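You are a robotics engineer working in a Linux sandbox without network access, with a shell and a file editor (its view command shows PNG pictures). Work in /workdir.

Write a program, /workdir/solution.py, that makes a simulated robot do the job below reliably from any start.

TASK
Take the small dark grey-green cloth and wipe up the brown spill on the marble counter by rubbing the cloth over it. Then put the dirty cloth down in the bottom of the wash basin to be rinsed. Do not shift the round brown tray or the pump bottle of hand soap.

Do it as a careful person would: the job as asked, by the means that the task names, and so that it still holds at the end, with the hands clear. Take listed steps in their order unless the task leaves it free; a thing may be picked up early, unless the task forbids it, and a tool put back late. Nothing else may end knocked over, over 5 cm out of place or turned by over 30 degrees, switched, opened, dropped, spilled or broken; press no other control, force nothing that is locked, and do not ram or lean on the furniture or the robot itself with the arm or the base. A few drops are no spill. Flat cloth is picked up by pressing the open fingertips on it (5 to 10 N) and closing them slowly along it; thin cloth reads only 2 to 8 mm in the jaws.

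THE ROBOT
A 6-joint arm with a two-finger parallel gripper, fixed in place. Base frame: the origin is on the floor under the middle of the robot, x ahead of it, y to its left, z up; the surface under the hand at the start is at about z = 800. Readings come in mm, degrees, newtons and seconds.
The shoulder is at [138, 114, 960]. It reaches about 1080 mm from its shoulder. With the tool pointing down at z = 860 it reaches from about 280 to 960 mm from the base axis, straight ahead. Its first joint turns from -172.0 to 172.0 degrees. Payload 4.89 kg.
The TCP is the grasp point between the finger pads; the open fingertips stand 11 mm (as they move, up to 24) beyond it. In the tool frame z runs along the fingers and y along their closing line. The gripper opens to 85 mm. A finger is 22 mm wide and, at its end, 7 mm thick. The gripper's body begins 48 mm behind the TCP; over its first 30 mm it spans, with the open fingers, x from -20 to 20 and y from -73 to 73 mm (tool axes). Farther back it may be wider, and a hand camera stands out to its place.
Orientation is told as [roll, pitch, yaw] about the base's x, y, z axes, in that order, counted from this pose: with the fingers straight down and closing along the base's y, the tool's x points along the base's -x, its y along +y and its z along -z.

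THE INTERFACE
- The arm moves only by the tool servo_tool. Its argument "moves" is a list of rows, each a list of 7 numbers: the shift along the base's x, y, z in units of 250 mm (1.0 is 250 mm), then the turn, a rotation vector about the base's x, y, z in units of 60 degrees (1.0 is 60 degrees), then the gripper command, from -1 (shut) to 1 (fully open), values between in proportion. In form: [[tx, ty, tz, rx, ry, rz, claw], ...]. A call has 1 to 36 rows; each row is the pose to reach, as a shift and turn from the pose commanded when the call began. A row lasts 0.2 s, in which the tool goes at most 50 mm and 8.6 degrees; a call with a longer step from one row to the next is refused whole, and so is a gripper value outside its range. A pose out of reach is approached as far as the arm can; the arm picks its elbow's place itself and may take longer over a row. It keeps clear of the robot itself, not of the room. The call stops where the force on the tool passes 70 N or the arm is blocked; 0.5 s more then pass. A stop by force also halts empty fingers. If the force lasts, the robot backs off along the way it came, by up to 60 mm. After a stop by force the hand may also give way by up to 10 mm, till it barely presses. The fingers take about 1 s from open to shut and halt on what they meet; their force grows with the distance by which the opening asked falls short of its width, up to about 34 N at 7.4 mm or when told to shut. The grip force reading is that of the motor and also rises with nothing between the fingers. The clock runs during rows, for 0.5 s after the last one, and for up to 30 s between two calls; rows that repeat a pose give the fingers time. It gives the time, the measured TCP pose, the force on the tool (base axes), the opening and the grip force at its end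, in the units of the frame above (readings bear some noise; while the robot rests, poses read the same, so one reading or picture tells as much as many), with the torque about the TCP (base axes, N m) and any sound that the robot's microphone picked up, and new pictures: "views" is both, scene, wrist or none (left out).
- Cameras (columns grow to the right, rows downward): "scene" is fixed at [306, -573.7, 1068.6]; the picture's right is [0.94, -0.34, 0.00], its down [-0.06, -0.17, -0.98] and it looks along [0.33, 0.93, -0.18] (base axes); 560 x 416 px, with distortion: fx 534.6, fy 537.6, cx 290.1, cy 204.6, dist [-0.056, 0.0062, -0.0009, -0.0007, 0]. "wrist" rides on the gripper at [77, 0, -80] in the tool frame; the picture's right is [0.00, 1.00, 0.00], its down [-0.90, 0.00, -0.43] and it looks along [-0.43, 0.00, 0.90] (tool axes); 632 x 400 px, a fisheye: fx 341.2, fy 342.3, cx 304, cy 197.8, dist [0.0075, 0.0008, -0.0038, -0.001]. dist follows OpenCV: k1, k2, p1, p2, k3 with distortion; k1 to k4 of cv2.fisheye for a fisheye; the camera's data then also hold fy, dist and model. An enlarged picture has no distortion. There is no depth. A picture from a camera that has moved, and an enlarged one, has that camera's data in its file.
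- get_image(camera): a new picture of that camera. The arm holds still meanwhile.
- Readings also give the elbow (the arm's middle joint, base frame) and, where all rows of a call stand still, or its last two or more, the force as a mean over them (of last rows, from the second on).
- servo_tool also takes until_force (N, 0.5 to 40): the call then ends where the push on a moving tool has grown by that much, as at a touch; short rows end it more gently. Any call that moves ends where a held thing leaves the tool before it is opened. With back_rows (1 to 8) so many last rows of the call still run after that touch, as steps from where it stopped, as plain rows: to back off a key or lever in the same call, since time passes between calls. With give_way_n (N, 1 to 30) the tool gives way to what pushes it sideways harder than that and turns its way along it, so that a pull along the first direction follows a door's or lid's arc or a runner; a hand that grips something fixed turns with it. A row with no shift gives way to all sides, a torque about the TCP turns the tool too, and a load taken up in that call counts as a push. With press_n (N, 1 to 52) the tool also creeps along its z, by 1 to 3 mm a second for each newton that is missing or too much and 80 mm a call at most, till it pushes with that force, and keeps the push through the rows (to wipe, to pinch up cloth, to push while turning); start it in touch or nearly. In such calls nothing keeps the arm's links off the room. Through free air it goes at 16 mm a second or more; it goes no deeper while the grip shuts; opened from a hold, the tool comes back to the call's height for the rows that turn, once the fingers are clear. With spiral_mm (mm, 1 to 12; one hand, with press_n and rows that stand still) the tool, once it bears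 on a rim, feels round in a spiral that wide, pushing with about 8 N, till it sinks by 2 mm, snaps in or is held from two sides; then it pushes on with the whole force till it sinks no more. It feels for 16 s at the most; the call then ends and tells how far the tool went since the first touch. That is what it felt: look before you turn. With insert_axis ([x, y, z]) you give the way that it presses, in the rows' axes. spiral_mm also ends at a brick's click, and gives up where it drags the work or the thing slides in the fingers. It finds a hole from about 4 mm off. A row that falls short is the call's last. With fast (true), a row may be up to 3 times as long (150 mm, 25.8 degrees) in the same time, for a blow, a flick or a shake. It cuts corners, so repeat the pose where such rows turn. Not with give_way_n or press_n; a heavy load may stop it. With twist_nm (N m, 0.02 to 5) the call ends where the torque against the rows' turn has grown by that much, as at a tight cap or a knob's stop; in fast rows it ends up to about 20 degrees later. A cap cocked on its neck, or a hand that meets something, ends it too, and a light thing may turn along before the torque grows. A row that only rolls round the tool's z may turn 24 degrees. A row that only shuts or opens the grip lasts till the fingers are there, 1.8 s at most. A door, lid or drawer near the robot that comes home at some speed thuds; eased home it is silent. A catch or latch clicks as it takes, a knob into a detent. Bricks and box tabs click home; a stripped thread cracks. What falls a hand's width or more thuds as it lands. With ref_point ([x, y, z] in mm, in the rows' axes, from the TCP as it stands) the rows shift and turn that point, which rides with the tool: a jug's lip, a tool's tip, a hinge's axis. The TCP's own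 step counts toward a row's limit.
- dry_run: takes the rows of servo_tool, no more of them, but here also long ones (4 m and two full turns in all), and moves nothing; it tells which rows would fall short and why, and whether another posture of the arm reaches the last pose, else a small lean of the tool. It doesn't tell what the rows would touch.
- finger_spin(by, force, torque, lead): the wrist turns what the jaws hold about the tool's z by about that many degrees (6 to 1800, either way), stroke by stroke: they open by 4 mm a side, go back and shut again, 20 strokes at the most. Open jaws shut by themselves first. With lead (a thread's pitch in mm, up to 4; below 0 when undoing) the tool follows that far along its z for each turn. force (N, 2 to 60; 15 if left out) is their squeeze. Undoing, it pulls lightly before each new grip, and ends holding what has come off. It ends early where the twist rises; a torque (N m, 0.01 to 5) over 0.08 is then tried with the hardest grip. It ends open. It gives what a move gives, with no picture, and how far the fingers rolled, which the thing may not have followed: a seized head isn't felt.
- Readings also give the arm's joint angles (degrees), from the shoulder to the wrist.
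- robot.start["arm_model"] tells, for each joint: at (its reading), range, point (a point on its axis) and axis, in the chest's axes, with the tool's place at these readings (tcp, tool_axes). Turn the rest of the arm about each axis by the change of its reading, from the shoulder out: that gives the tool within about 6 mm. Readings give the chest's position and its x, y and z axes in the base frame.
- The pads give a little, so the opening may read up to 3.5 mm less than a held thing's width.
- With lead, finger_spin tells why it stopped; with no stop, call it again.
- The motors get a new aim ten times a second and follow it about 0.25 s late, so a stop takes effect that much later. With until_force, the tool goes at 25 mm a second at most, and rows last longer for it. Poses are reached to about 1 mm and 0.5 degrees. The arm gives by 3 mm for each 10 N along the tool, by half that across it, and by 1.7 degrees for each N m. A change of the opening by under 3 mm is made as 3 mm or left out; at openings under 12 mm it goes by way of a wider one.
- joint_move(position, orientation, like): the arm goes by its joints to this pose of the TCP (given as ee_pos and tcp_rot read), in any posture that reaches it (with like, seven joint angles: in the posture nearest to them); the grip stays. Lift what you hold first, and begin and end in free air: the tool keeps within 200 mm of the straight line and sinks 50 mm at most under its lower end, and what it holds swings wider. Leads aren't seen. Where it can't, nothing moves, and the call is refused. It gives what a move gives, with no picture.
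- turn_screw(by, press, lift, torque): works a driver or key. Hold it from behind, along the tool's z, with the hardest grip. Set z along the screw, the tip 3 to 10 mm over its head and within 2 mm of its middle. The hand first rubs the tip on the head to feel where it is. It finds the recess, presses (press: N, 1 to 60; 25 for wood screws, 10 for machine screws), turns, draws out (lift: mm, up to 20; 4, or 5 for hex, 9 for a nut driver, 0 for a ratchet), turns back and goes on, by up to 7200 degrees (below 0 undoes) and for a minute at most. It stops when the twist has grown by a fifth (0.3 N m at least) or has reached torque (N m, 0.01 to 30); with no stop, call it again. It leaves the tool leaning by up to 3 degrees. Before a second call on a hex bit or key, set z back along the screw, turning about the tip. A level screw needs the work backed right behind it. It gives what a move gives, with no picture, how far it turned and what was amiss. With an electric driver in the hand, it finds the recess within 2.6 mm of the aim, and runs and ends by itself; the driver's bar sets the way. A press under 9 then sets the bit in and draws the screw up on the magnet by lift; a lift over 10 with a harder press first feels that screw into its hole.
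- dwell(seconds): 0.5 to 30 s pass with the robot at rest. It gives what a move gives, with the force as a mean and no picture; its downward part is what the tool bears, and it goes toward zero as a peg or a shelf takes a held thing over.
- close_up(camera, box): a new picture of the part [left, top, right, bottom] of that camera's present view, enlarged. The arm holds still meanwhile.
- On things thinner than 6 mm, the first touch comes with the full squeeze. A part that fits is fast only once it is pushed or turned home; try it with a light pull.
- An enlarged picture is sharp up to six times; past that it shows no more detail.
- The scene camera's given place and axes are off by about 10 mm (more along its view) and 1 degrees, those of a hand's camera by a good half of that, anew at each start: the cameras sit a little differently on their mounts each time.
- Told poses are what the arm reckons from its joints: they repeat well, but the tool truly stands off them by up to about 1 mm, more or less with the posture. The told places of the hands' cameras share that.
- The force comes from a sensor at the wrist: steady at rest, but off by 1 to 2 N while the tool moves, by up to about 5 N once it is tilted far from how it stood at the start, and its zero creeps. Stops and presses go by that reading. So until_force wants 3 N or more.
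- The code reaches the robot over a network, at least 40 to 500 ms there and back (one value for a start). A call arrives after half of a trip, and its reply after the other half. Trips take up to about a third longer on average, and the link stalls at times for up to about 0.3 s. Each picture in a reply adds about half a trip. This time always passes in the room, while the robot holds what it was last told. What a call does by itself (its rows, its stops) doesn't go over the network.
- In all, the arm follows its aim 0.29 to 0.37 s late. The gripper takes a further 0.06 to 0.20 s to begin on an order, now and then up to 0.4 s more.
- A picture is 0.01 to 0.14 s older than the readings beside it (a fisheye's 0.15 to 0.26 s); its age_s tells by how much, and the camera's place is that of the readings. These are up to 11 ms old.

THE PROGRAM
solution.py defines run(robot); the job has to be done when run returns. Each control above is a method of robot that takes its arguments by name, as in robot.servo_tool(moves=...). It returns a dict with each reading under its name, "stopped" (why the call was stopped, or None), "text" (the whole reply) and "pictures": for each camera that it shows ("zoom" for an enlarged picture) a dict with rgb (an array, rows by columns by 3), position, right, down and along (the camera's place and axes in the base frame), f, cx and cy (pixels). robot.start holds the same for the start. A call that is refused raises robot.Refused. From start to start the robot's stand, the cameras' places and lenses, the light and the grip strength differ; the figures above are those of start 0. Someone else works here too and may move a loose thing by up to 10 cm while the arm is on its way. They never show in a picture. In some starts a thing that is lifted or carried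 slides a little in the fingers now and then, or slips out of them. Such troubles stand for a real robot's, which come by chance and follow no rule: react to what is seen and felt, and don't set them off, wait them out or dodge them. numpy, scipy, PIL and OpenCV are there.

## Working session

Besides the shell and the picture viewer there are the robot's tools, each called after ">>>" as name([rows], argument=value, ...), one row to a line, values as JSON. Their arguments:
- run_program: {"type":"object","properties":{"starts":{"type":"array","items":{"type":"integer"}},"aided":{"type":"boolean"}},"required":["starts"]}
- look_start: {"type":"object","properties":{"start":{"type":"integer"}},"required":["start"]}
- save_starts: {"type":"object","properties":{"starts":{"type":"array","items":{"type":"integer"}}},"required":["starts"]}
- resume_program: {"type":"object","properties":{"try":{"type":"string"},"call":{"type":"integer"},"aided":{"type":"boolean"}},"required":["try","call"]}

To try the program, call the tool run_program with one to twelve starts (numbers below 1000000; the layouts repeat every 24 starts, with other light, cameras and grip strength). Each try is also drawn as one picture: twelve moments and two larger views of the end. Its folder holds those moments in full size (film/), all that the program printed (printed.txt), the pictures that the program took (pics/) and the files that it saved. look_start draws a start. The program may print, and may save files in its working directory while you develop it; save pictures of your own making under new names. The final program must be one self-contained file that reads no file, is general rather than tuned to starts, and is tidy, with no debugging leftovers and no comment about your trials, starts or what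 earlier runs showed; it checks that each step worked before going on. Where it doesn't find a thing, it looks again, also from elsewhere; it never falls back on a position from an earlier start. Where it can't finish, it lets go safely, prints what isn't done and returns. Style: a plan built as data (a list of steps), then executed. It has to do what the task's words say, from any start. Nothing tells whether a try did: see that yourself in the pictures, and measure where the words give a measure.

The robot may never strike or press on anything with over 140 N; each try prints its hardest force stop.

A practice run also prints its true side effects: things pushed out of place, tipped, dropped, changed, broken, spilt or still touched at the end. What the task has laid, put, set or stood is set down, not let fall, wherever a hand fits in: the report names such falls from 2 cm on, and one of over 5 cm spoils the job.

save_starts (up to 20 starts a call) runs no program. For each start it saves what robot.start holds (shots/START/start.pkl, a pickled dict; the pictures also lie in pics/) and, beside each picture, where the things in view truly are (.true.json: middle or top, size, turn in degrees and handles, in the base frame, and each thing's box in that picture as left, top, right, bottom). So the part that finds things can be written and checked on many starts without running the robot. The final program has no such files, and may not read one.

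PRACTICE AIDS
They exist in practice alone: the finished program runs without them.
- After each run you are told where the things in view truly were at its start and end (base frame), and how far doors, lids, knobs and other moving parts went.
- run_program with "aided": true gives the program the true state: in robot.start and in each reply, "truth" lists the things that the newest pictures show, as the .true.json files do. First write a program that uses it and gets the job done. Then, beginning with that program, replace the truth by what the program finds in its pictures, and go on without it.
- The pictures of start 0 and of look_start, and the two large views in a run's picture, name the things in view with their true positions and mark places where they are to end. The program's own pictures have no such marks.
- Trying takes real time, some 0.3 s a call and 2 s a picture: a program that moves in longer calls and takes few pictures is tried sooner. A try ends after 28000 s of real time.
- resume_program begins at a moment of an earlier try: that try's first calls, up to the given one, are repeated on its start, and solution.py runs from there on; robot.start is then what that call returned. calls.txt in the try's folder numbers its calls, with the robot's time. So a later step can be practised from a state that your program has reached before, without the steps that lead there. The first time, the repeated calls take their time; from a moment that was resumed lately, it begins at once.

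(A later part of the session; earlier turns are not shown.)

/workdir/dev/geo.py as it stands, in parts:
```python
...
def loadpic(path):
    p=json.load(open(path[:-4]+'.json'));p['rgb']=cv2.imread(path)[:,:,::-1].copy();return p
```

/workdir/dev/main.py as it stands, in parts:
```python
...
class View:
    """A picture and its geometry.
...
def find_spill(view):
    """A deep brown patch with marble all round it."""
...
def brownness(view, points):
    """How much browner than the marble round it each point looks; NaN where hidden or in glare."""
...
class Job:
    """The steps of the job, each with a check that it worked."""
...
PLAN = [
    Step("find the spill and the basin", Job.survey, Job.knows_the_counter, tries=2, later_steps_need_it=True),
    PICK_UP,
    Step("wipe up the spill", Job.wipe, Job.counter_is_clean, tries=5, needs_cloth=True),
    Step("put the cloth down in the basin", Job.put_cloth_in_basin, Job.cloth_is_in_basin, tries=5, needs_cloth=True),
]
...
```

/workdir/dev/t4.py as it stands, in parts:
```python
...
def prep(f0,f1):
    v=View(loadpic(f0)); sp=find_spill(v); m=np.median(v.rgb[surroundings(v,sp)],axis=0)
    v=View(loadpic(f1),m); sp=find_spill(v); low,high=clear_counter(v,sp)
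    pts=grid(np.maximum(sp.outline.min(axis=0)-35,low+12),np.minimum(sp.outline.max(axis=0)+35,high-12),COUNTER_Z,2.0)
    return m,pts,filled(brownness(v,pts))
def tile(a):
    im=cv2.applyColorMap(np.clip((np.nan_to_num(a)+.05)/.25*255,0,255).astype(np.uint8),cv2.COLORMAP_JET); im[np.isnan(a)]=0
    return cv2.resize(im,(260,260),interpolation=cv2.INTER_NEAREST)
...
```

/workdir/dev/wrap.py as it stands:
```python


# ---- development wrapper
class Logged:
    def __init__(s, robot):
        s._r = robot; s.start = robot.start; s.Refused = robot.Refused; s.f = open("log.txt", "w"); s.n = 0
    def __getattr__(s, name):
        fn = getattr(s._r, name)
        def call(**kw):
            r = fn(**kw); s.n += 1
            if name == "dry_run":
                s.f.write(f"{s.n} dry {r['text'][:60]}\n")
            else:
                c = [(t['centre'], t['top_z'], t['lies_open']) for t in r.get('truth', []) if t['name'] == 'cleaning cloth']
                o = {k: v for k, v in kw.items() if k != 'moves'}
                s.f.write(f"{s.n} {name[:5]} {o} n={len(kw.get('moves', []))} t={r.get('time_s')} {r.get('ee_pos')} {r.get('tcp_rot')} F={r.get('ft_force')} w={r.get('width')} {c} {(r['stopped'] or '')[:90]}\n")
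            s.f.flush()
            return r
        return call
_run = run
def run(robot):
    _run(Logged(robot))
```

>>> run_program(starts=[43,46,50,51,52], aided=true)

```text
start 43: the program ran to its end; ended at 131 s after 72 calls; force stops 0; side effects: none; picture: runs/012_start43/film.png
truly, at the start (base frame, mm): cleaning cloth middle [770.0, 491.0, 814.0], its own corners [[720.0, 548.0, 816.0], [723.0, 556.0, 821.0], [803.0, 552.0, 806.0], [804.0, 541.0, 805.0]], 18% lying open; wash basin top [770.0, 123.0, 648.0], turned -90.0 degrees; left towel ring middle [404.0, 444.0, 657.0], turned to 0.0 degrees (shut 0.0, open 90.0)
truly, at the end (base frame, mm): cleaning cloth middle [801.0, 126.0, 663.0], its own corners [[828.0, 188.0, 667.0], [840.0, 181.0, 657.0], [819.0, 134.0, 647.0], [806.0, 136.0, 654.0]], 15% lying open; wash basin top [770.0, 123.0, 648.0], turned -90.0 degrees; tap lever middle [901.0, 302.0, 931.0], turned to -0.0 degrees (shut 0.0, open 25.0); pop-up waste middle [832.0, 116.0, 646.0], slid to -0.0 (shut 0.0, open 11.0); round tray middle [830.0, 495.0, 812.0], turned -90.0 degrees; pump collar middle [865.0, 520.0, 883.0], turned -68.0 degrees; soap pump middle [864.0, 522.0, 980.0], slid to -0.0 (shut 0.0, open 12.0); hand soap bottle middle [865.0, 520.0, 871.0], turned -68.0 degrees; rust remover trigger middle [533.0, -249.0, 1025.0], turned to -0.0 degrees (shut 0.0, open 20.0)
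truly, parts that move: left towel ring turns from 0 (shut) to 90 (open) degrees: 0 at the start, 0 to 0 on the way, 0 at the end; rust remover trigger turns from 0 (shut) to 20 (open) degrees: -0 at the start, -0 to -0 on the way, -0 at the end; tap lever turns from 0 (shut) to 25 (open) degrees: -0 at the start, -0 to -0 on the way, -0 at the end; soap pump slides from 0 (shut) to 12 (open) mm: -0 at the start, -0 to -0 on the way, -0 at the end; tap temperature swivel turns from -40 (shut) to 40 (open) degrees: 14 at the start, 14 to 14 on the way, 14 at the end; pop-up waste slides from 0 (shut) to 11 (open) mm: -0 at the start, -0 to -0 on the way, -0 at the end
put the cloth down in the basin: the cloth slipped out of the fingers
Done.

start 46: the program ran to its end; ended at 168 s after 78 calls; force stops 0; side effects: none; picture: runs/012_start46/film.png
truly, at the start (base frame, mm): cleaning cloth middle [770.0, 491.0, 814.0], its own corners [[720.0, 548.0, 816.0], [723.0, 556.0, 821.0], [803.0, 552.0, 806.0], [804.0, 541.0, 805.0]], 18% lying open; wash basin top [770.0, 124.0, 648.0], turned -90.0 degrees; rust remover trigger middle [533.0, -249.0, 1025.0], turned to -0.0 degrees (shut 0.0, open 20.0); rust remover middle [525.0, -285.0, 935.0], turned -102.0 degrees; surface cleaner trigger middle [561.0, -385.0, 1025.0], turned to -0.0 degrees (shut 0.0, open 20.0); sponge middle [670.0, -330.0, 816.0]; surface cleaner middle [550.0, -420.0, 935.0], turned -108.0 degrees; nail brush middle [800.0, -340.0, 817.0], turned -75.0 degrees
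truly, at the end (base frame, mm): cleaning cloth middle [768.0, 121.0, 661.0], its own corners [[835.0, 77.0, 645.0], [819.0, 114.0, 653.0], [804.0, 156.0, 649.0], [816.0, 146.0, 659.0]], 15% lying open; wash basin top [770.0, 124.0, 648.0], turned -90.0 degrees; tap lever middle [901.0, 302.0, 931.0], turned to -0.0 degrees (shut 0.0, open 25.0); tap temperature swivel middle [912.0, 328.0, 923.0], turned to 14.0 degrees (shut -40.0, open 40.0); pop-up waste middle [832.0, 116.0, 646.0], slid to -0.0 (shut 0.0, open 11.0); round tray middle [830.0, 495.0, 812.0], turned -90.0 degrees; pump collar middle [865.0, 521.0, 883.0], turned -68.0 degrees; soap pump middle [864.0, 522.0, 980.0], slid to -0.0 (shut 0.0, open 12.0); hand soap bottle middle [865.0, 521.0, 871.0], turned -68.0 degrees; rust remover trigger middle [533.0, -249.0, 1025.0], turned to -0.0 degrees (shut 0.0, open 20.0)
truly, parts that move: rust remover trigger turns from 0 (shut) to 20 (open) degrees: -0 at the start, -0 to -0 on the way, -0 at the end; surface cleaner trigger turns from 0 (shut) to 20 (open) degrees: -0 at the start, -0 to -0 on the way, -0 at the end; tap lever turns from 0 (shut) to 25 (open) degrees: -0 at the start, -0 to -0 on the way, -0 at the end; tap temperature swivel turns from -40 (shut) to 40 (open) degrees: 14 at the start, 14 to 14 on the way, 14 at the end; soap pump slides from 0 (shut) to 12 (open) mm: -0 at the start, -0 to -0 on the way, -0 at the end; left towel ring turns from 0 (shut) to 90 (open) degrees: 0 at the start, 0 to 0 on the way, 0 at the end; pop-up waste slides from 0 (shut) to 11 (open) mm: -0 at the start, -0 to -0 on the way, -0 at the end
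put the cloth down in the basin: the cloth slipped out of the fingers
Done.

start 50: the program ran to its end; ended at 147 s after 73 calls; force stops 0; side effects: none; picture: runs/012_start50/film.png
truly, at the start (base frame, mm): cleaning cloth middle [770.0, 491.0, 814.0], its own corners [[720.0, 548.0, 816.0], [723.0, 556.0, 821.0], [803.0, 552.0, 806.0], [804.0, 541.0, 805.0]], 18% lying open; wash basin top [770.0, 123.0, 648.0], turned -90.0 degrees; tap lever middle [901.0, 302.0, 931.0], turned to -0.0 degrees (shut 0.0, open 25.0); tap temperature swivel middle [912.0, 328.0, 923.0], turned to 14.0 degrees (shut -40.0, open 40.0); rust remover trigger middle [533.0, -249.0, 1025.0], turned to -0.0 degrees (shut 0.0, open 20.0)
truly, at the end (base frame, mm): cleaning cloth middle [783.0, 119.0, 665.0], its own corners [[726.0, 151.0, 675.0], [735.0, 162.0, 665.0], [787.0, 129.0, 644.0], [778.0, 126.0, 644.0]], 12% lying open; wash basin top [770.0, 123.0, 648.0], turned -90.0 degrees; tap lever middle [901.0, 302.0, 931.0], turned to -0.0 degrees (shut 0.0, open 25.0); pop-up waste middle [832.0, 116.0, 646.0], slid to -0.0 (shut 0.0, open 11.0); round tray middle [830.0, 495.0, 812.0], turned -90.0 degrees; pump collar middle [865.0, 520.0, 883.0], turned -68.0 degrees; soap pump middle [864.0, 522.0, 980.0], slid to -0.0 (shut 0.0, open 12.0); hand soap bottle middle [865.0, 520.0, 871.0], turned -68.0 degrees; rust remover trigger middle [533.0, -249.0, 1025.0], turned to -0.0 degrees (shut 0.0, open 20.0)
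truly, parts that move: tap lever turns from 0 (shut) to 25 (open) degrees: -0 at the start, -0 to -0 on the way, -0 at the end; tap temperature swivel turns from -40 (shut) to 40 (open) degrees: 14 at the start, 14 to 14 on the way, 14 at the end; rust remover trigger turns from 0 (shut) to 20 (open) degrees: -0 at the start, -0 to -0 on the way, -0 at the end; soap pump slides from 0 (shut) to 12 (open) mm: -0 at the start, -0 to -0 on the way, -0 at the end; left towel ring turns from 0 (shut) to 90 (open) degrees: 0 at the start, 0 to 0 on the way, 0 at the end; pop-up waste slides from 0 (shut) to 11 (open) mm: -0 at the start, -0 to -0 on the way, -0 at the end
wipe up the spill: the cloth slipped out of the fingers
Done.

start 51: the program ran to its end; ended at 114 s after 64 calls; force stops 0; side effects: none; picture: runs/012_start51/film.png
truly, at the start (base frame, mm): cleaning cloth middle [820.0, 491.0, 814.0], its own corners [[770.0, 548.0, 816.0], [773.0, 556.0, 821.0], [853.0, 552.0, 806.0], [854.0, 541.0, 805.0]], 18% lying open; shower door middle [25.0, 867.0, 984.0], turned to 0.0 degrees (shut 0.0, open 90.0)
truly, at the end (base frame, mm): cleaning cloth middle [830.0, 113.0, 662.0], its own corners [[780.0, 155.0, 662.0], [789.0, 156.0, 651.0], [846.0, 132.0, 643.0], [829.0, 123.0, 650.0]], 14% lying open; wash basin top [820.0, 123.0, 648.0], turned -90.0 degrees; tap lever middle [951.0, 302.0, 931.0], turned to -0.0 degrees (shut 0.0, open 25.0); pop-up waste middle [882.0, 116.0, 646.0], slid to -0.0 (shut 0.0, open 11.0); round tray middle [881.0, 495.0, 812.0], turned -90.0 degrees; pump collar middle [915.0, 520.0, 883.0], turned -68.0 degrees; soap pump middle [914.0, 522.0, 980.0], slid to -0.0 (shut 0.0, open 12.0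); hand soap bottle middle [915.0, 520.0, 871.0], turned -68.0 degrees
truly, parts that move: shower door turns from 0 (shut) to 90 (open) degrees: 0 at the start, 0 to 0 on the way, 0 at the end; rust remover trigger turns from 0 (shut) to 20 (open) degrees: -0 at the start, -0 to -0 on the way, -0 at the end; tap lever turns from 0 (shut) to 25 (open) degrees: -0 at the start, -0 to -0 on the way, -0 at the end; soap pump slides from 0 (shut) to 12 (open) mm: -0 at the start, -0 to -0 on the way, -0 at the end; left towel ring turns from 0 (shut) to 90 (open) degrees: 0 at the start, 0 to 0 on the way, 0 at the end; tap temperature swivel turns from -40 (shut) to 40 (open) degrees: 14 at the start, 14 to 14 on the way, 14 at the end; pop-up waste slides from 0 (shut) to 11 (open) mm: -0 at the start, -0 to -0 on the way, -0 at the end
wipe up the spill: the cloth slipped out of the fingers
Done.

start 52: the program ran to its end; ended at 142 s after 70 calls; force stops 0; side effects: none; picture: runs/012_start52/film.png
truly, at the start (base frame, mm): cleaning cloth middle [770.0, 441.0, 814.0], its own corners [[720.0, 498.0, 816.0], [723.0, 506.0, 821.0], [803.0, 502.0, 806.0], [804.0, 491.0, 805.0]], 18% lying open; wash basin top [770.0, 74.0, 648.0], turned -90.0 degrees
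truly, at the end (base frame, mm): cleaning cloth middle [777.0, 66.0, 663.0], its own corners [[724.0, 103.0, 667.0], [733.0, 109.0, 654.0], [795.0, 90.0, 644.0], [792.0, 80.0, 643.0]], 13% lying open; wash basin top [770.0, 74.0, 648.0], turned -90.0 degrees; tap lever middle [901.0, 252.0, 931.0], turned to -0.0 degrees (shut 0.0, open 25.0); pop-up waste middle [832.0, 66.0, 646.0], slid to -0.0 (shut 0.0, open 11.0); round tray middle [830.0, 445.0, 812.0], turned -90.0 degrees; pump collar middle [865.0, 471.0, 883.0], turned -68.0 degrees; soap pump middle [864.0, 472.0, 980.0], slid to -0.0 (shut 0.0, open 12.0); hand soap bottle middle [865.0, 471.0, 871.0], turned -68.0 degrees; rust remover trigger middle [533.0, -299.0, 1025.0], turned to -0.0 degrees (shut 0.0, open 20.0)
truly, parts that move: tap lever turns from 0 (shut) to 25 (open) degrees: -0 at the start, -0 to -0 on the way, -0 at the end; rust remover trigger turns from 0 (shut) to 20 (open) degrees: -0 at the start, -0 to -0 on the way, -0 at the end; soap pump slides from 0 (shut) to 12 (open) mm: -0 at the start, -0 to -0 on the way, -0 at the end; left towel ring turns from 0 (shut) to 90 (open) degrees: 0 at the start, 0 to 0 on the way, 0 at the end; tap temperature swivel turns from -40 (shut) to 40 (open) degrees: 14 at the start, 14 to 14 on the way, 14 at the end; pop-up waste slides from 0 (shut) to 11 (open) mm: -0 at the start, -0 to -0 on the way, -0 at the end
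wipe up the spill: the cloth slipped out of the fingers
Done.
```

```bash
cd /workdir && cp dev/main.py solution.py && python3 -m pyflakes solution.py 2>&1 | head; awk 'length>120' solution.py; grep -n "open(\|truth" solution.py; wc -l solution.py
```

```text
python3.13: No module named pyflakes
793 solution.py
```

>>> run_program(starts=[100,101,102,103,104,105,106,107,108,109,110,111])

```text
start 100: the program ran to its end; ended at 86 s after 44 calls; force stops 0; side effects: none; picture: runs/013_start100/film.png
truly, at the start (base frame, mm): cleaning cloth middle [770.0, 441.0, 814.0], its own corners [[720.0, 498.0, 816.0], [723.0, 506.0, 821.0], [803.0, 502.0, 806.0], [804.0, 491.0, 805.0]], 18% lying open; wash basin top [770.0, 73.0, 648.0], turned -90.0 degrees; rust remover trigger middle [533.0, -299.0, 1025.0], turned to -0.0 degrees (shut 0.0, open 20.0); tap lever middle [901.0, 252.0, 931.0], turned to -0.0 degrees (shut 0.0, open 25.0)
truly, at the end (base frame, mm): cleaning cloth middle [783.0, 51.0, 665.0], its own corners [[730.0, 87.0, 654.0], [739.0, 97.0, 650.0], [810.0, 70.0, 646.0], [804.0, 64.0, 643.0]], 12% lying open; wash basin top [770.0, 73.0, 648.0], turned -90.0 degrees; tap lever middle [901.0, 252.0, 931.0], turned to -0.0 degrees (shut 0.0, open 25.0); pop-up waste middle [832.0, 66.0, 646.0], slid to -0.0 (shut 0.0, open 11.0); round tray middle [830.0, 445.0, 812.0], turned -90.0 degrees; rust remover trigger middle [533.0, -299.0, 1025.0], turned to -0.0 degrees (shut 0.0, open 20.0); pump collar middle [865.0, 470.0, 883.0], turned -68.0 degrees; soap pump middle [864.0, 472.0, 980.0], slid to -0.0 (shut 0.0, open 12.0); hand soap bottle middle [865.0, 470.0, 871.0], turned -68.0 degrees
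truly, parts that move: rust remover trigger turns from 0 (shut) to 20 (open) degrees: -0 at the start, -0 to -0 on the way, -0 at the end; tap lever turns from 0 (shut) to 25 (open) degrees: -0 at the start, -0 to -0 on the way, -0 at the end; soap pump slides from 0 (shut) to 12 (open) mm: -0 at the start, -0 to -0 on the way, -0 at the end; left towel ring turns from 0 (shut) to 90 (open) degrees: 0 at the start, 0 to 0 on the way, 0 at the end; tap temperature swivel turns from -40 (shut) to 40 (open) degrees: 14 at the start, 14 to 14 on the way, 14 at the end; pop-up waste slides from 0 (shut) to 11 (open) mm: -0 at the start, -0 to -0 on the way, -0 at the end
Done.

start 101: the program ran to its end; ended at 84 s after 44 calls; force stops 0; side effects: none; picture: runs/013_start101/film.png
truly, at the start (base frame, mm): cleaning cloth middle [770.0, 491.0, 814.0], its own corners [[720.0, 548.0, 816.0], [723.0, 556.0, 821.0], [803.0, 552.0, 806.0], [804.0, 541.0, 805.0]], 18% lying open; left towel ring middle [404.0, 444.0, 657.0], turned to 0.0 degrees (shut 0.0, open 90.0)
truly, at the end (base frame, mm): cleaning cloth middle [773.0, 124.0, 666.0], its own corners [[727.0, 160.0, 662.0], [732.0, 167.0, 653.0], [800.0, 147.0, 644.0], [800.0, 139.0, 647.0]], 12% lying open; tap lever middle [901.0, 302.0, 931.0], turned to -0.0 degrees (shut 0.0, open 25.0); tap temperature swivel middle [912.0, 328.0, 923.0], turned to 14.0 degrees (shut -40.0, open 40.0); pop-up waste middle [832.0, 116.0, 646.0], slid to -0.0 (shut 0.0, open 11.0); round tray middle [830.0, 495.0, 812.0], turned -90.0 degrees; pump collar middle [865.0, 520.0, 883.0], turned -68.0 degrees; soap pump middle [864.0, 522.0, 980.0], slid to -0.0 (shut 0.0, open 12.0); hand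 soap bottle middle [865.0, 520.0, 871.0], turned -68.0 degrees; rust remover trigger middle [533.0, -249.0, 1025.0], turned to -0.0 degrees (shut 0.0, open 20.0)
truly, parts that move: left towel ring turns from 0 (shut) to 90 (open) degrees: 0 at the start, 0 to 0 on the way, 0 at the end; rust remover trigger turns from 0 (shut) to 20 (open) degrees: -0 at the start, -0 to -0 on the way, -0 at the end; tap lever turns from 0 (shut) to 25 (open) degrees: -0 at the start, -0 to -0 on the way, -0 at the end; tap temperature swivel turns from -40 (shut) to 40 (open) degrees: 14 at the start, 14 to 14 on the way, 14 at the end; soap pump slides from 0 (shut) to 12 (open) mm: -0 at the start, -0 to -0 on the way, -0 at the end; pop-up waste slides from 0 (shut) to 11 (open) mm: -0 at the start, -0 to -0 on the way, -0 at the end
Done.

start 102: the program ran to its end; ended at 91 s after 44 calls; force stops 0; side effects: none; picture: runs/013_start102/film.png
truly, at the start (base frame, mm): cleaning cloth middle [820.0, 491.0, 814.0], its own corners [[770.0, 548.0, 816.0], [773.0, 556.0, 821.0], [853.0, 552.0, 806.0], [854.0, 541.0, 805.0]], 18% lying open; wash basin top [820.0, 123.0, 648.0], turned -90.0 degrees
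truly, at the end (base frame, mm): cleaning cloth middle [827.0, 112.0, 664.0], its own corners [[774.0, 145.0, 658.0], [781.0, 157.0, 653.0], [854.0, 135.0, 643.0], [852.0, 125.0, 643.0]], 13% lying open; wash basin top [820.0, 123.0, 648.0], turned -90.0 degrees; tap lever middle [951.0, 302.0, 931.0], turned to -0.0 degrees (shut 0.0, open 25.0); pop-up waste middle [882.0, 116.0, 646.0], slid to -0.0 (shut 0.0, open 11.0); round tray middle [881.0, 495.0, 812.0], turned -90.0 degrees; pump collar middle [915.0, 520.0, 883.0], turned -68.0 degrees; soap pump middle [914.0, 522.0, 980.0], slid to -0.0 (shut 0.0, open 12.0); rust remover trigger middle [583.0, -249.0, 1025.0], turned to -0.0 degrees (shut 0.0, open 20.0); hand soap bottle middle [915.0, 520.0, 871.0], turned -68.0 degrees
truly, parts that move: rust remover trigger turns from 0 (shut) to 20 (open) degrees: -0 at the start, -0 to -0 on the way, -0 at the end; tap lever turns from 0 (shut) to 25 (open) degrees: -0 at the start, -0 to -0 on the way, -0 at the end; soap pump slides from 0 (shut) to 12 (open) mm: -0 at the start, -0 to -0 on the way, -0 at the end; left towel ring turns from 0 (shut) to 90 (open) degrees: 0 at the start, 0 to 0 on the way, 0 at the end; tap temperature swivel turns from -40 (shut) to 40 (open) degrees: 14 at the start, 14 to 14 on the way, 14 at the end; pop-up waste slides from 0 (shut) to 11 (open) mm: -0 at the start, -0 to -0 on the way, -0 at the end
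Done.

start 103: the program ran to its end; ended at 94 s after 45 calls; force stops 0; side effects: none; picture: runs/013_start103/film.png
truly, at the start (base frame, mm): cleaning cloth middle [770.0, 441.0, 814.0], its own corners [[720.0, 498.0, 816.0], [723.0, 506.0, 821.0], [803.0, 502.0, 806.0], [804.0, 491.0, 805.0]], 18% lying open; wash basin top [770.0, 73.0, 648.0], turned -90.0 degrees; tap lever middle [901.0, 252.0, 931.0], turned to -0.0 degrees (shut 0.0, open 25.0); tap temperature swivel middle [912.0, 278.0, 923.0], turned to 14.0 degrees (shut -40.0, open 40.0); rust remover trigger middle [533.0, -299.0, 1025.0], turned to -0.0 degrees (shut 0.0, open 20.0); soap pump middle [864.0, 472.0, 980.0], slid to -0.0 (shut 0.0, open 12.0); pop-up waste middle [832.0, 66.0, 646.0], slid to -0.0 (shut 0.0, open 11.0); pump collar middle [865.0, 470.0, 883.0], turned -68.0 degrees; round tray middle [830.0, 445.0, 812.0], turned -90.0 degrees
truly, at the end (base frame, mm): cleaning cloth middle [775.0, 56.0, 665.0], its own corners [[724.0, 90.0, 656.0], [731.0, 100.0, 651.0], [805.0, 79.0, 643.0], [799.0, 75.0, 643.0]], 13% lying open; wash basin top [770.0, 73.0, 648.0], turned -90.0 degrees; tap lever middle [901.0, 252.0, 931.0], turned to -0.0 degrees (shut 0.0, open 25.0); pop-up waste middle [832.0, 66.0, 646.0], slid to -0.0 (shut 0.0, open 11.0); rust remover trigger middle [533.0, -299.0, 1025.0], turned to -0.0 degrees (shut 0.0, open 20.0); round tray middle [830.0, 445.0, 812.0], turned -90.0 degrees; pump collar middle [865.0, 470.0, 883.0], turned -68.0 degrees; hand soap bottle middle [865.0, 470.0, 871.0], turned -68.0 degrees
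truly, parts that move: tap lever turns from 0 (shut) to 25 (open) degrees: -0 at the start, -0 to -0 on the way, -0 at the end; tap temperature swivel turns from -40 (shut) to 40 (open) degrees: 14 at the start, 14 to 14 on the way, 14 at the end; rust remover trigger turns from 0 (shut) to 20 (open) degrees: -0 at the start, -0 to -0 on the way, -0 at the end; soap pump slides from 0 (shut) to 12 (open) mm: -0 at the start, -0 to -0 on the way, -0 at the end; pop-up waste slides from 0 (shut) to 11 (open) mm: -0 at the start, -0 to -0 on the way, -0 at the end; left towel ring turns from 0 (shut) to 90 (open) degrees: 0 at the start, 0 to 0 on the way, 0 at the end
Done.

start 104: the program ran to its end; ended at 90 s after 44 calls; force stops 0; side effects: none; picture: runs/013_start104/film.png
truly, at the start (base frame, mm): cleaning cloth middle [770.0, 491.0, 814.0], its own corners [[720.0, 548.0, 816.0], [723.0, 556.0, 821.0], [803.0, 552.0, 806.0], [804.0, 541.0, 805.0]], 18% lying open; wash basin top [770.0, 123.0, 648.0], turned -90.0 degrees; rust remover trigger middle [533.0, -249.0, 1025.0], turned to -0.0 degrees (shut 0.0, open 20.0); rust remover middle [525.0, -285.0, 935.0], turned -102.0 degrees; tap lever middle [901.0, 302.0, 931.0], turned to -0.0 degrees (shut 0.0, open 25.0)
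truly, at the end (base frame, mm): cleaning cloth middle [778.0, 110.0, 664.0], its own corners [[724.0, 144.0, 655.0], [734.0, 158.0, 652.0], [805.0, 125.0, 643.0], [797.0, 123.0, 643.0]], 13% lying open; wash basin top [770.0, 123.0, 648.0], turned -90.0 degrees; tap lever middle [901.0, 302.0, 931.0], turned to -0.0 degrees (shut 0.0, open 25.0); pop-up waste middle [832.0, 116.0, 646.0], slid to -0.0 (shut 0.0, open 11.0); round tray middle [831.0, 495.0, 812.0], turned -90.0 degrees; pump collar middle [865.0, 520.0, 883.0], turned -68.0 degrees; soap pump middle [864.0, 522.0, 980.0], slid to -0.0 (shut 0.0, open 12.0); rust remover trigger middle [533.0, -249.0, 1025.0], turned to -0.0 degrees (shut 0.0, open 20.0); hand soap bottle middle [865.0, 520.0, 871.0], turned -68.0 degrees
truly, parts that move: rust remover trigger turns from 0 (shut) to 20 (open) degrees: -0 at the start, -0 to -0 on the way, -0 at the end; tap lever turns from 0 (shut) to 25 (open) degrees: -0 at the start, -0 to -0 on the way, -0 at the end; soap pump slides from 0 (shut) to 12 (open) mm: -0 at the start, -0 to -0 on the way, -0 at the end; left towel ring turns from 0 (shut) to 90 (open) degrees: 0 at the start, 0 to 0 on the way, 0 at the end; tap temperature swivel turns from -40 (shut) to 40 (open) degrees: 14 at the start, 14 to 14 on the way, 14 at the end; pop-up waste slides from 0 (shut) to 11 (open) mm: -0 at the start, -0 to -0 on the way, -0 at the end
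Done.

start 105: the program ran to its end; ended at 88 s after 44 calls; force stops 0; side effects: none; picture: runs/013_start105/film.png
truly, at the start (base frame, mm): cleaning cloth middle [820.0, 491.0, 814.0], its own corners [[770.0, 548.0, 816.0], [773.0, 556.0, 821.0], [853.0, 552.0, 806.0], [854.0, 541.0, 805.0]], 18% lying open; wash basin top [820.0, 124.0, 648.0], turned -90.0 degrees; tap lever middle [951.0, 302.0, 931.0], turned to -0.0 degrees (shut 0.0, open 25.0); tap temperature swivel middle [962.0, 328.0, 923.0], turned to 14.0 degrees (shut -40.0, open 40.0); soap pump middle [914.0, 522.0, 980.0], slid to -0.0 (shut 0.0, open 12.0)
truly, at the end (base frame, mm): cleaning cloth middle [823.0, 108.0, 666.0], its own corners [[771.0, 142.0, 653.0], [780.0, 155.0, 651.0], [857.0, 127.0, 643.0], [849.0, 124.0, 643.0]], 12% lying open; wash basin top [820.0, 124.0, 648.0], turned -90.0 degrees; tap lever middle [951.0, 302.0, 931.0], turned to -0.0 degrees (shut 0.0, open 25.0); tap temperature swivel middle [962.0, 328.0, 923.0], turned to 14.0 degrees (shut -40.0, open 40.0); pop-up waste middle [882.0, 116.0, 646.0], slid to -0.0 (shut 0.0, open 11.0); round tray middle [880.0, 495.0, 812.0], turned -90.0 degrees; pump collar middle [915.0, 521.0, 883.0], turned -68.0 degrees; soap pump middle [914.0, 522.0, 980.0], slid to -0.0 (shut 0.0, open 12.0); rust remover trigger middle [583.0, -249.0, 1025.0], turned to -0.0 degrees (shut 0.0, open 20.0); hand soap bottle middle [915.0, 521.0, 871.0], turned -68.0 degrees
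truly, parts that move: tap lever turns from 0 (shut) to 25 (open) degrees: -0 at the start, -0 to -0 on the way, -0 at the end; tap temperature swivel turns from -40 (shut) to 40 (open) degrees: 14 at the start, 14 to 14 on the way, 14 at the end; soap pump slides from 0 (shut) to 12 (open) mm: -0 at the start, -0 to -0 on the way, -0 at the end; rust remover trigger turns from 0 (shut) to 20 (open) degrees: -0 at the start, -0 to -0 on the way, -0 at the end; left towel ring turns from 0 (shut) to 90 (open) degrees: 0 at the start, 0 to 0 on the way, 0 at the end; pop-up waste slides from 0 (shut) to 11 (open) mm: -0 at the start, -0 to -0 on the way, -0 at the end
Done.

start 106: the program ran to its end; ended at 83 s after 44 calls; force stops 0; side effects: none; picture: runs/013_start106/film.png
truly, at the start (base frame, mm): cleaning cloth middle [770.0, 441.0, 814.0], its own corners [[720.0, 498.0, 816.0], [723.0, 506.0, 821.0], [803.0, 502.0, 806.0], [804.0, 491.0, 805.0]], 18% lying open; wash basin top [770.0, 74.0, 648.0], turned -90.0 degrees; tap lever middle [901.0, 252.0, 931.0], turned to -0.0 degrees (shut 0.0, open 25.0)
truly, at the end (base frame, mm): cleaning cloth middle [778.0, 74.0, 665.0], its own corners [[730.0, 111.0, 663.0], [736.0, 122.0, 656.0], [801.0, 94.0, 646.0], [804.0, 81.0, 652.0]], 12% lying open; tap lever middle [901.0, 252.0, 931.0], turned to -0.0 degrees (shut 0.0, open 25.0); pop-up waste middle [832.0, 66.0, 646.0], slid to -0.0 (shut 0.0, open 11.0); round tray middle [830.0, 445.0, 812.0], turned -90.0 degrees; pump collar middle [865.0, 471.0, 883.0], turned -68.0 degrees; soap pump middle [864.0, 472.0, 980.0], slid to -0.0 (shut 0.0, open 12.0); hand soap bottle middle [865.0, 471.0, 871.0], turned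 -68.0 degrees; rust remover trigger middle [533.0, -299.0, 1025.0], turned to -0.0 degrees (shut 0.0, open 20.0)
truly, parts that move: tap lever turns from 0 (shut) to 25 (open) degrees: -0 at the start, -0 to -0 on the way, -0 at the end; rust remover trigger turns from 0 (shut) to 20 (open) degrees: -0 at the start, -0 to -0 on the way, -0 at the end; soap pump slides from 0 (shut) to 12 (open) mm: -0 at the start, -0 to -0 on the way, -0 at the end; left towel ring turns from 0 (shut) to 90 (open) degrees: 0 at the start, 0 to 0 on the way, 0 at the end; tap temperature swivel turns from -40 (shut) to 40 (open) degrees: 14 at the start, 14 to 14 on the way, 14 at the end; pop-up waste slides from 0 (shut) to 11 (open) mm: -0 at the start, -0 to -0 on the way, -0 at the end
Done.

start 107: the program ran to its end; ended at 96 s after 44 calls; force stops 0; side effects: none; picture: runs/013_start107/film.png
truly, at the start (base frame, mm): cleaning cloth middle [770.0, 491.0, 814.0], its own corners [[720.0, 548.0, 816.0], [723.0, 556.0, 821.0], [803.0, 552.0, 806.0], [804.0, 541.0, 805.0]], 18% lying open; wash basin top [770.0, 123.0, 648.0], turned -90.0 degrees
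truly, at the end (base frame, mm): cleaning cloth middle [773.0, 112.0, 664.0], its own corners [[722.0, 149.0, 665.0], [728.0, 156.0, 658.0], [798.0, 134.0, 643.0], [788.0, 136.0, 644.0]], 13% lying open; wash basin top [770.0, 123.0, 648.0], turned -90.0 degrees; tap lever middle [901.0, 302.0, 931.0], turned to -0.0 degrees (shut 0.0, open 25.0); tap temperature swivel middle [912.0, 328.0, 923.0], turned to 14.0 degrees (shut -40.0, open 40.0); pop-up waste middle [832.0, 116.0, 646.0], slid to -0.0 (shut 0.0, open 11.0); round tray middle [831.0, 495.0, 812.0], turned -90.0 degrees; pump collar middle [865.0, 520.0, 883.0], turned -68.0 degrees; soap pump middle [864.0, 522.0, 980.0], slid to -0.0 (shut 0.0, open 12.0); hand soap bottle middle [865.0, 520.0, 871.0], turned -68.0 degrees; rust remover trigger middle [533.0, -249.0, 1025.0], turned to -0.0 degrees (shut 0.0, open 20.0)
truly, parts that move: rust remover trigger turns from 0 (shut) to 20 (open) degrees: -0 at the start, -0 to -0 on the way, -0 at the end; tap lever turns from 0 (shut) to 25 (open) degrees: -0 at the start, -0 to -0 on the way, -0 at the end; tap temperature swivel turns from -40 (shut) to 40 (open) degrees: 14 at the start, 14 to 14 on the way, 14 at the end; soap pump slides from 0 (shut) to 12 (open) mm: -0 at the start, -0 to -0 on the way, -0 at the end; left towel ring turns from 0 (shut) to 90 (open) degrees: 0 at the start, 0 to 0 on the way, 0 at the end; pop-up waste slides from 0 (shut) to 11 (open) mm: -0 at the start, -0 to -0 on the way, -0 at the end
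Done.

start 108: the program ran to its end; ended at 86 s after 45 calls; force stops 0; side effects: none; picture: runs/013_start108/film.png
truly, at the start (base frame, mm): cleaning cloth middle [770.0, 441.0, 814.0], its own corners [[720.0, 498.0, 816.0], [723.0, 506.0, 821.0], [803.0, 502.0, 806.0], [804.0, 491.0, 805.0]], 18% lying open; wash basin top [770.0, 74.0, 648.0], turned -90.0 degrees; left towel ring middle [404.0, 394.0, 657.0], turned to 0.0 degrees (shut 0.0, open 90.0)
truly, at the end (base frame, mm): cleaning cloth middle [773.0, 59.0, 664.0], its own corners [[726.0, 105.0, 663.0], [734.0, 110.0, 655.0], [800.0, 75.0, 643.0], [790.0, 77.0, 644.0]], 13% lying open; wash basin top [770.0, 74.0, 648.0], turned -90.0 degrees; tap lever middle [901.0, 252.0, 931.0], turned to -0.0 degrees (shut 0.0, open 25.0); pop-up waste middle [832.0, 66.0, 646.0], slid to -0.0 (shut 0.0, open 11.0); round tray middle [830.0, 445.0, 812.0], turned -90.0 degrees; rust remover trigger middle [533.0, -299.0, 1025.0], turned to -0.0 degrees (shut 0.0, open 20.0); pump collar middle [865.0, 471.0, 883.0], turned -68.0 degrees; hand soap bottle middle [865.0, 471.0, 871.0], turned -68.0 degrees
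truly, parts that move: left towel ring turns from 0 (shut) to 90 (open) degrees: 0 at the start, 0 to 0 on the way, 0 at the end; tap lever turns from 0 (shut) to 25 (open) degrees: -0 at the start, -0 to -0 on the way, -0 at the end; rust remover trigger turns from 0 (shut) to 20 (open) degrees: -0 at the start, -0 to -0 on the way, -0 at the end; soap pump slides from 0 (shut) to 12 (open) mm: -0 at the start, -0 to -0 on the way, -0 at the end; tap temperature swivel turns from -40 (shut) to 40 (open) degrees: 14 at the start, 14 to 14 on the way, 14 at the end; pop-up waste slides from 0 (shut) to 11 (open) mm: -0 at the start, -0 to -0 on the way, -0 at the end
Done.

start 109: the program ran to its end; ended at 105 s after 44 calls; force stops 0; side effects: none; picture: runs/013_start109/film.png
truly, at the start (base frame, mm): cleaning cloth middle [770.0, 491.0, 814.0], its own corners [[720.0, 548.0, 816.0], [723.0, 556.0, 821.0], [803.0, 552.0, 806.0], [804.0, 541.0, 805.0]], 18% lying open; wash basin top [770.0, 123.0, 648.0], turned -90.0 degrees; tap lever middle [901.0, 302.0, 931.0], turned to -0.0 degrees (shut 0.0, open 25.0); rust remover trigger middle [533.0, -249.0, 1025.0], turned to -0.0 degrees (shut 0.0, open 20.0)
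truly, at the end (base frame, mm): cleaning cloth middle [778.0, 125.0, 665.0], its own corners [[730.0, 158.0, 664.0], [735.0, 163.0, 655.0], [803.0, 153.0, 646.0], [804.0, 144.0, 646.0]], 11% lying open; tap lever middle [901.0, 302.0, 931.0], turned to -0.0 degrees (shut 0.0, open 25.0); pop-up waste middle [832.0, 116.0, 646.0], slid to -0.0 (shut 0.0, open 11.0); round tray middle [830.0, 495.0, 812.0], turned -90.0 degrees; pump collar middle [865.0, 520.0, 883.0], turned -68.0 degrees; soap pump middle [864.0, 522.0, 980.0], slid to -0.0 (shut 0.0, open 12.0); hand soap bottle middle [865.0, 520.0, 871.0], turned -68.0 degrees; rust remover trigger middle [533.0, -249.0, 1025.0], turned to -0.0 degrees (shut 0.0, open 20.0)
truly, parts that move: tap lever turns from 0 (shut) to 25 (open) degrees: -0 at the start, -0 to -0 on the way, -0 at the end; rust remover trigger turns from 0 (shut) to 20 (open) degrees: -0 at the start, -0 to -0 on the way, -0 at the end; soap pump slides from 0 (shut) to 12 (open) mm: -0 at the start, -0 to -0 on the way, -0 at the end; left towel ring turns from 0 (shut) to 90 (open) degrees: 0 at the start, 0 to 0 on the way, 0 at the end; tap temperature swivel turns from -40 (shut) to 40 (open) degrees: 14 at the start, 14 to 14 on the way, 14 at the end; pop-up waste slides from 0 (shut) to 11 (open) mm: -0 at the start, -0 to -0 on the way, -0 at the end
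Done.

start 110: the program ran to its end; ended at 83 s after 44 calls; force stops 0; side effects: none; picture: runs/013_start110/film.png
truly, at the start (base frame, mm): cleaning cloth middle [770.0, 441.0, 814.0], its own corners [[720.0, 498.0, 816.0], [723.0, 506.0, 821.0], [803.0, 502.0, 806.0], [804.0, 491.0, 805.0]], 18% lying open; wash basin top [770.0, 73.0, 648.0], turned -90.0 degrees; left towel ring middle [404.0, 394.0, 657.0], turned to 0.0 degrees (shut 0.0, open 90.0)
truly, at the end (base frame, mm): cleaning cloth middle [775.0, 72.0, 665.0], its own corners [[726.0, 107.0, 658.0], [733.0, 115.0, 651.0], [805.0, 95.0, 643.0], [803.0, 84.0, 646.0]], 12% lying open; wash basin top [770.0, 73.0, 648.0], turned -90.0 degrees; tap lever middle [901.0, 252.0, 931.0], turned to -0.0 degrees (shut 0.0, open 25.0); pop-up waste middle [832.0, 66.0, 646.0], slid to -0.0 (shut 0.0, open 11.0); round tray middle [830.0, 445.0, 812.0], turned -90.0 degrees; pump collar middle [865.0, 470.0, 883.0], turned -68.0 degrees; soap pump middle [864.0, 472.0, 980.0], slid to -0.0 (shut 0.0, open 12.0); hand soap bottle middle [865.0, 470.0, 871.0], turned -68.0 degrees; rust remover trigger middle [533.0, -299.0, 1025.0], turned to -0.0 degrees (shut 0.0, open 20.0)
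truly, parts that move: left towel ring turns from 0 (shut) to 90 (open) degrees: 0 at the start, 0 to 0 on the way, 0 at the end; tap lever turns from 0 (shut) to 25 (open) degrees: -0 at the start, -0 to -0 on the way, -0 at the end; rust remover trigger turns from 0 (shut) to 20 (open) degrees: -0 at the start, -0 to -0 on the way, -0 at the end; soap pump slides from 0 (shut) to 12 (open) mm: -0 at the start, -0 to -0 on the way, -0 at the end; tap temperature swivel turns from -40 (shut) to 40 (open) degrees: 14 at the start, 14 to 14 on the way, 14 at the end; pop-up waste slides from 0 (shut) to 11 (open) mm: -0 at the start, -0 to -0 on the way, -0 at the end
Done.

start 111: the program ran to its end; ended at 94 s after 44 calls; force stops 0; side effects: none; picture: runs/013_start111/film.png
truly, at the start (base frame, mm): cleaning cloth middle [770.0, 491.0, 814.0], its own corners [[720.0, 548.0, 816.0], [723.0, 556.0, 821.0], [803.0, 552.0, 806.0], [804.0, 541.0, 805.0]], 18% lying open; wash basin top [770.0, 123.0, 648.0], turned -90.0 degrees; rust remover trigger middle [533.0, -249.0, 1025.0], turned to -0.0 degrees (shut 0.0, open 20.0); rust remover middle [525.0, -285.0, 935.0], turned -102.0 degrees; surface cleaner trigger middle [561.0, -385.0, 1025.0], turned to -0.0 degrees (shut 0.0, open 20.0)
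truly, at the end (base frame, mm): cleaning cloth middle [778.0, 115.0, 663.0], its own corners [[728.0, 149.0, 654.0], [736.0, 161.0, 652.0], [809.0, 141.0, 643.0], [796.0, 135.0, 643.0]], 14% lying open; tap lever middle [901.0, 302.0, 931.0], turned to -0.0 degrees (shut 0.0, open 25.0); tap temperature swivel middle [912.0, 328.0, 923.0], turned to 14.0 degrees (shut -40.0, open 40.0); pop-up waste middle [832.0, 116.0, 646.0], slid to -0.0 (shut 0.0, open 11.0); round tray middle [830.0, 495.0, 812.0], turned -90.0 degrees; pump collar middle [865.0, 520.0, 883.0], turned -68.0 degrees; soap pump middle [864.0, 522.0, 980.0], slid to -0.0 (shut 0.0, open 12.0); rust remover trigger middle [533.0, -249.0, 1025.0], turned to -0.0 degrees (shut 0.0, open 20.0); hand soap bottle middle [865.0, 520.0, 871.0], turned -68.0 degrees
truly, parts that move: rust remover trigger turns from 0 (shut) to 20 (open) degrees: -0 at the start, -0 to -0 on the way, -0 at the end; surface cleaner trigger turns from 0 (shut) to 20 (open) degrees: -0 at the start, -0 to -0 on the way, -0 at the end; tap lever turns from 0 (shut) to 25 (open) degrees: -0 at the start, -0 to -0 on the way, -0 at the end; tap temperature swivel turns from -40 (shut) to 40 (open) degrees: 14 at the start, 14 to 14 on the way, 14 at the end; soap pump slides from 0 (shut) to 12 (open) mm: -0 at the start, -0 to -0 on the way, -0 at the end; left towel ring turns from 0 (shut) to 90 (open) degrees: 0 at the start, 0 to 0 on the way, 0 at the end; pop-up waste slides from 0 (shut) to 11 (open) mm: -0 at the start, -0 to -0 on the way, -0 at the end
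Done.
```

```bash
cd /workdir && python3 dev/rev.py 013
```

```text
013_start100 10 seen 0.98  mean in 0.001 out -0.020 p99 0.026
013_start101 10 seen 0.98  mean in 0.005 out -0.016 p99 0.026
013_start102 10 seen 0.98  mean in 0.004 out -0.017 p99 0.027
013_start103 10 seen 0.97  mean in -0.004 out -0.016 p99 0.029
013_start104 10 seen 0.98  mean in 0.006 out -0.016 p99 0.028
013_start105 10 seen 0.98  mean in 0.004 out -0.016 p99 0.026
013_start106 10 seen 0.99  mean in 0.006 out -0.017 p99 0.028
013_start107 10 seen 0.98  mean in 0.002 out -0.014 p99 0.027
013_start108 10 seen 0.99  mean in 0.005 out -0.016 p99 0.027
013_start109 10 seen 0.97  mean in -0.003 out -0.020 p99 0.022
013_start110 10 seen 0.98  mean in 0.003 out -0.017 p99 0.030
013_start111 10 seen 0.98  mean in -0.003 out -0.019 p99 0.028
```

View /workdir/dev/a.png

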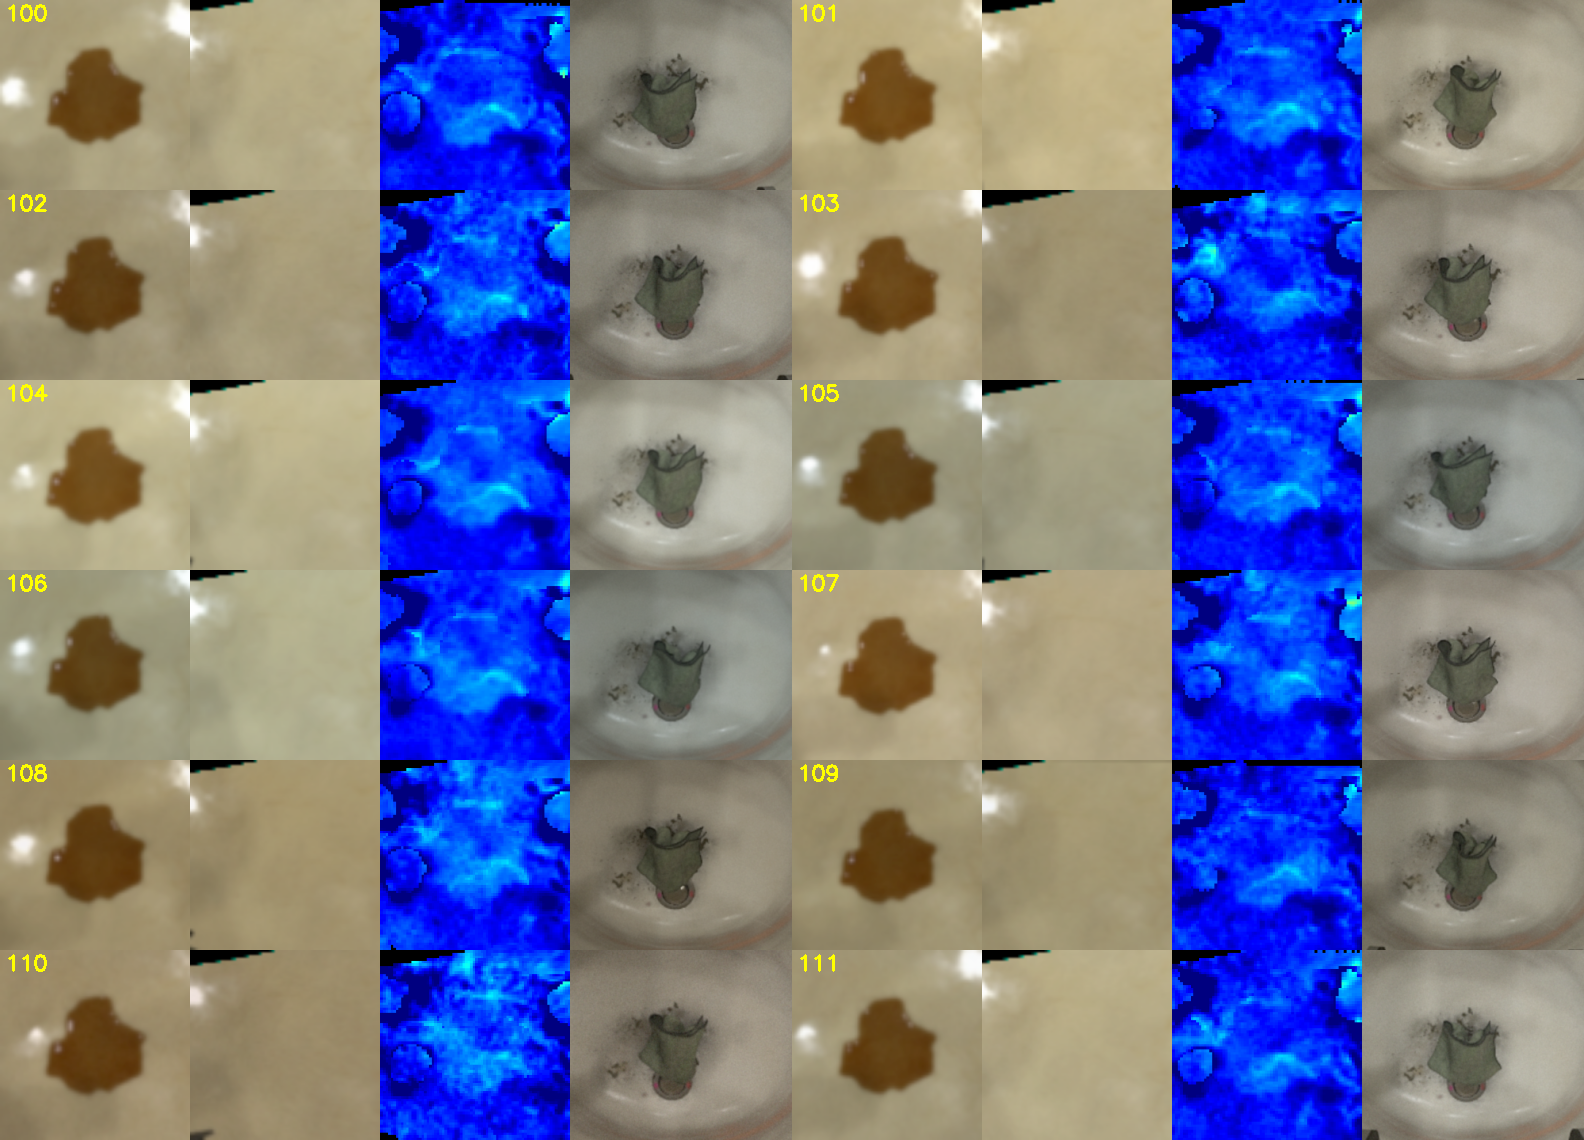

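```bash
cd /workdir && cat > dev/t8.py <<'E'
import sys;sys.path.insert(0,'dev')
from geo import loadpic
from main import *
from t4 import prep,tile
import glob
rows=[]
for d in ('runs/012_start50/pics/',):
    fs=sorted(glob.glob(d+'*wrist.png'))
    m,pts,pat=prep(fs[1],fs[3]); V=[View(loadpic(f),m) for f in fs]
    sp=find_spill(V[3]); inside=np.array([[cv2.pointPolygonTest(sp.outline,(float(p[0]),float(p[1])),False)>0 for p in r] for r in pts])
    I=[v for v in V[6:] if abs(v.origin[2]-1080)<8 and abs(v.origin[0]-sp.centre[0]+22)<8]
    B=[brownness(v,pts) for v in I]; print(len(I),[(round(float(np.nanmean(b[inside])),4),round(float(np.nanmean(b[~inside])),4)) for b in B])
    cv2.imwrite('dev/a.png',np.hstack([tile(pat),tile(B[0]),tile(B[1]),tile(B[0]-B[1])]))
E
python3 dev/t8.py
```

```text
2 [(0.0255, 0.0065), (0.0144, 0.0088)]
```

View /workdir/dev/a.png

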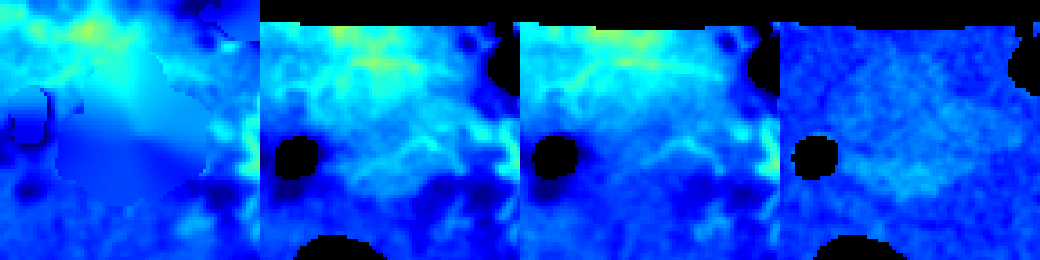

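```bash
cd /workdir && cp solution.py dev/good_v1.py && cat dev/main.py dev/wrap.py > solution.py && cat >> solution.py <<'E'

_clean = Job.counter_is_clean
def _again(self):
    _clean(self); self.dirt = self.spill.outline; self.n = getattr(self, 'n', 0) + 1
    return self.n >= 4
PLAN[2].check = _again
E
```

```text
(no output)
```

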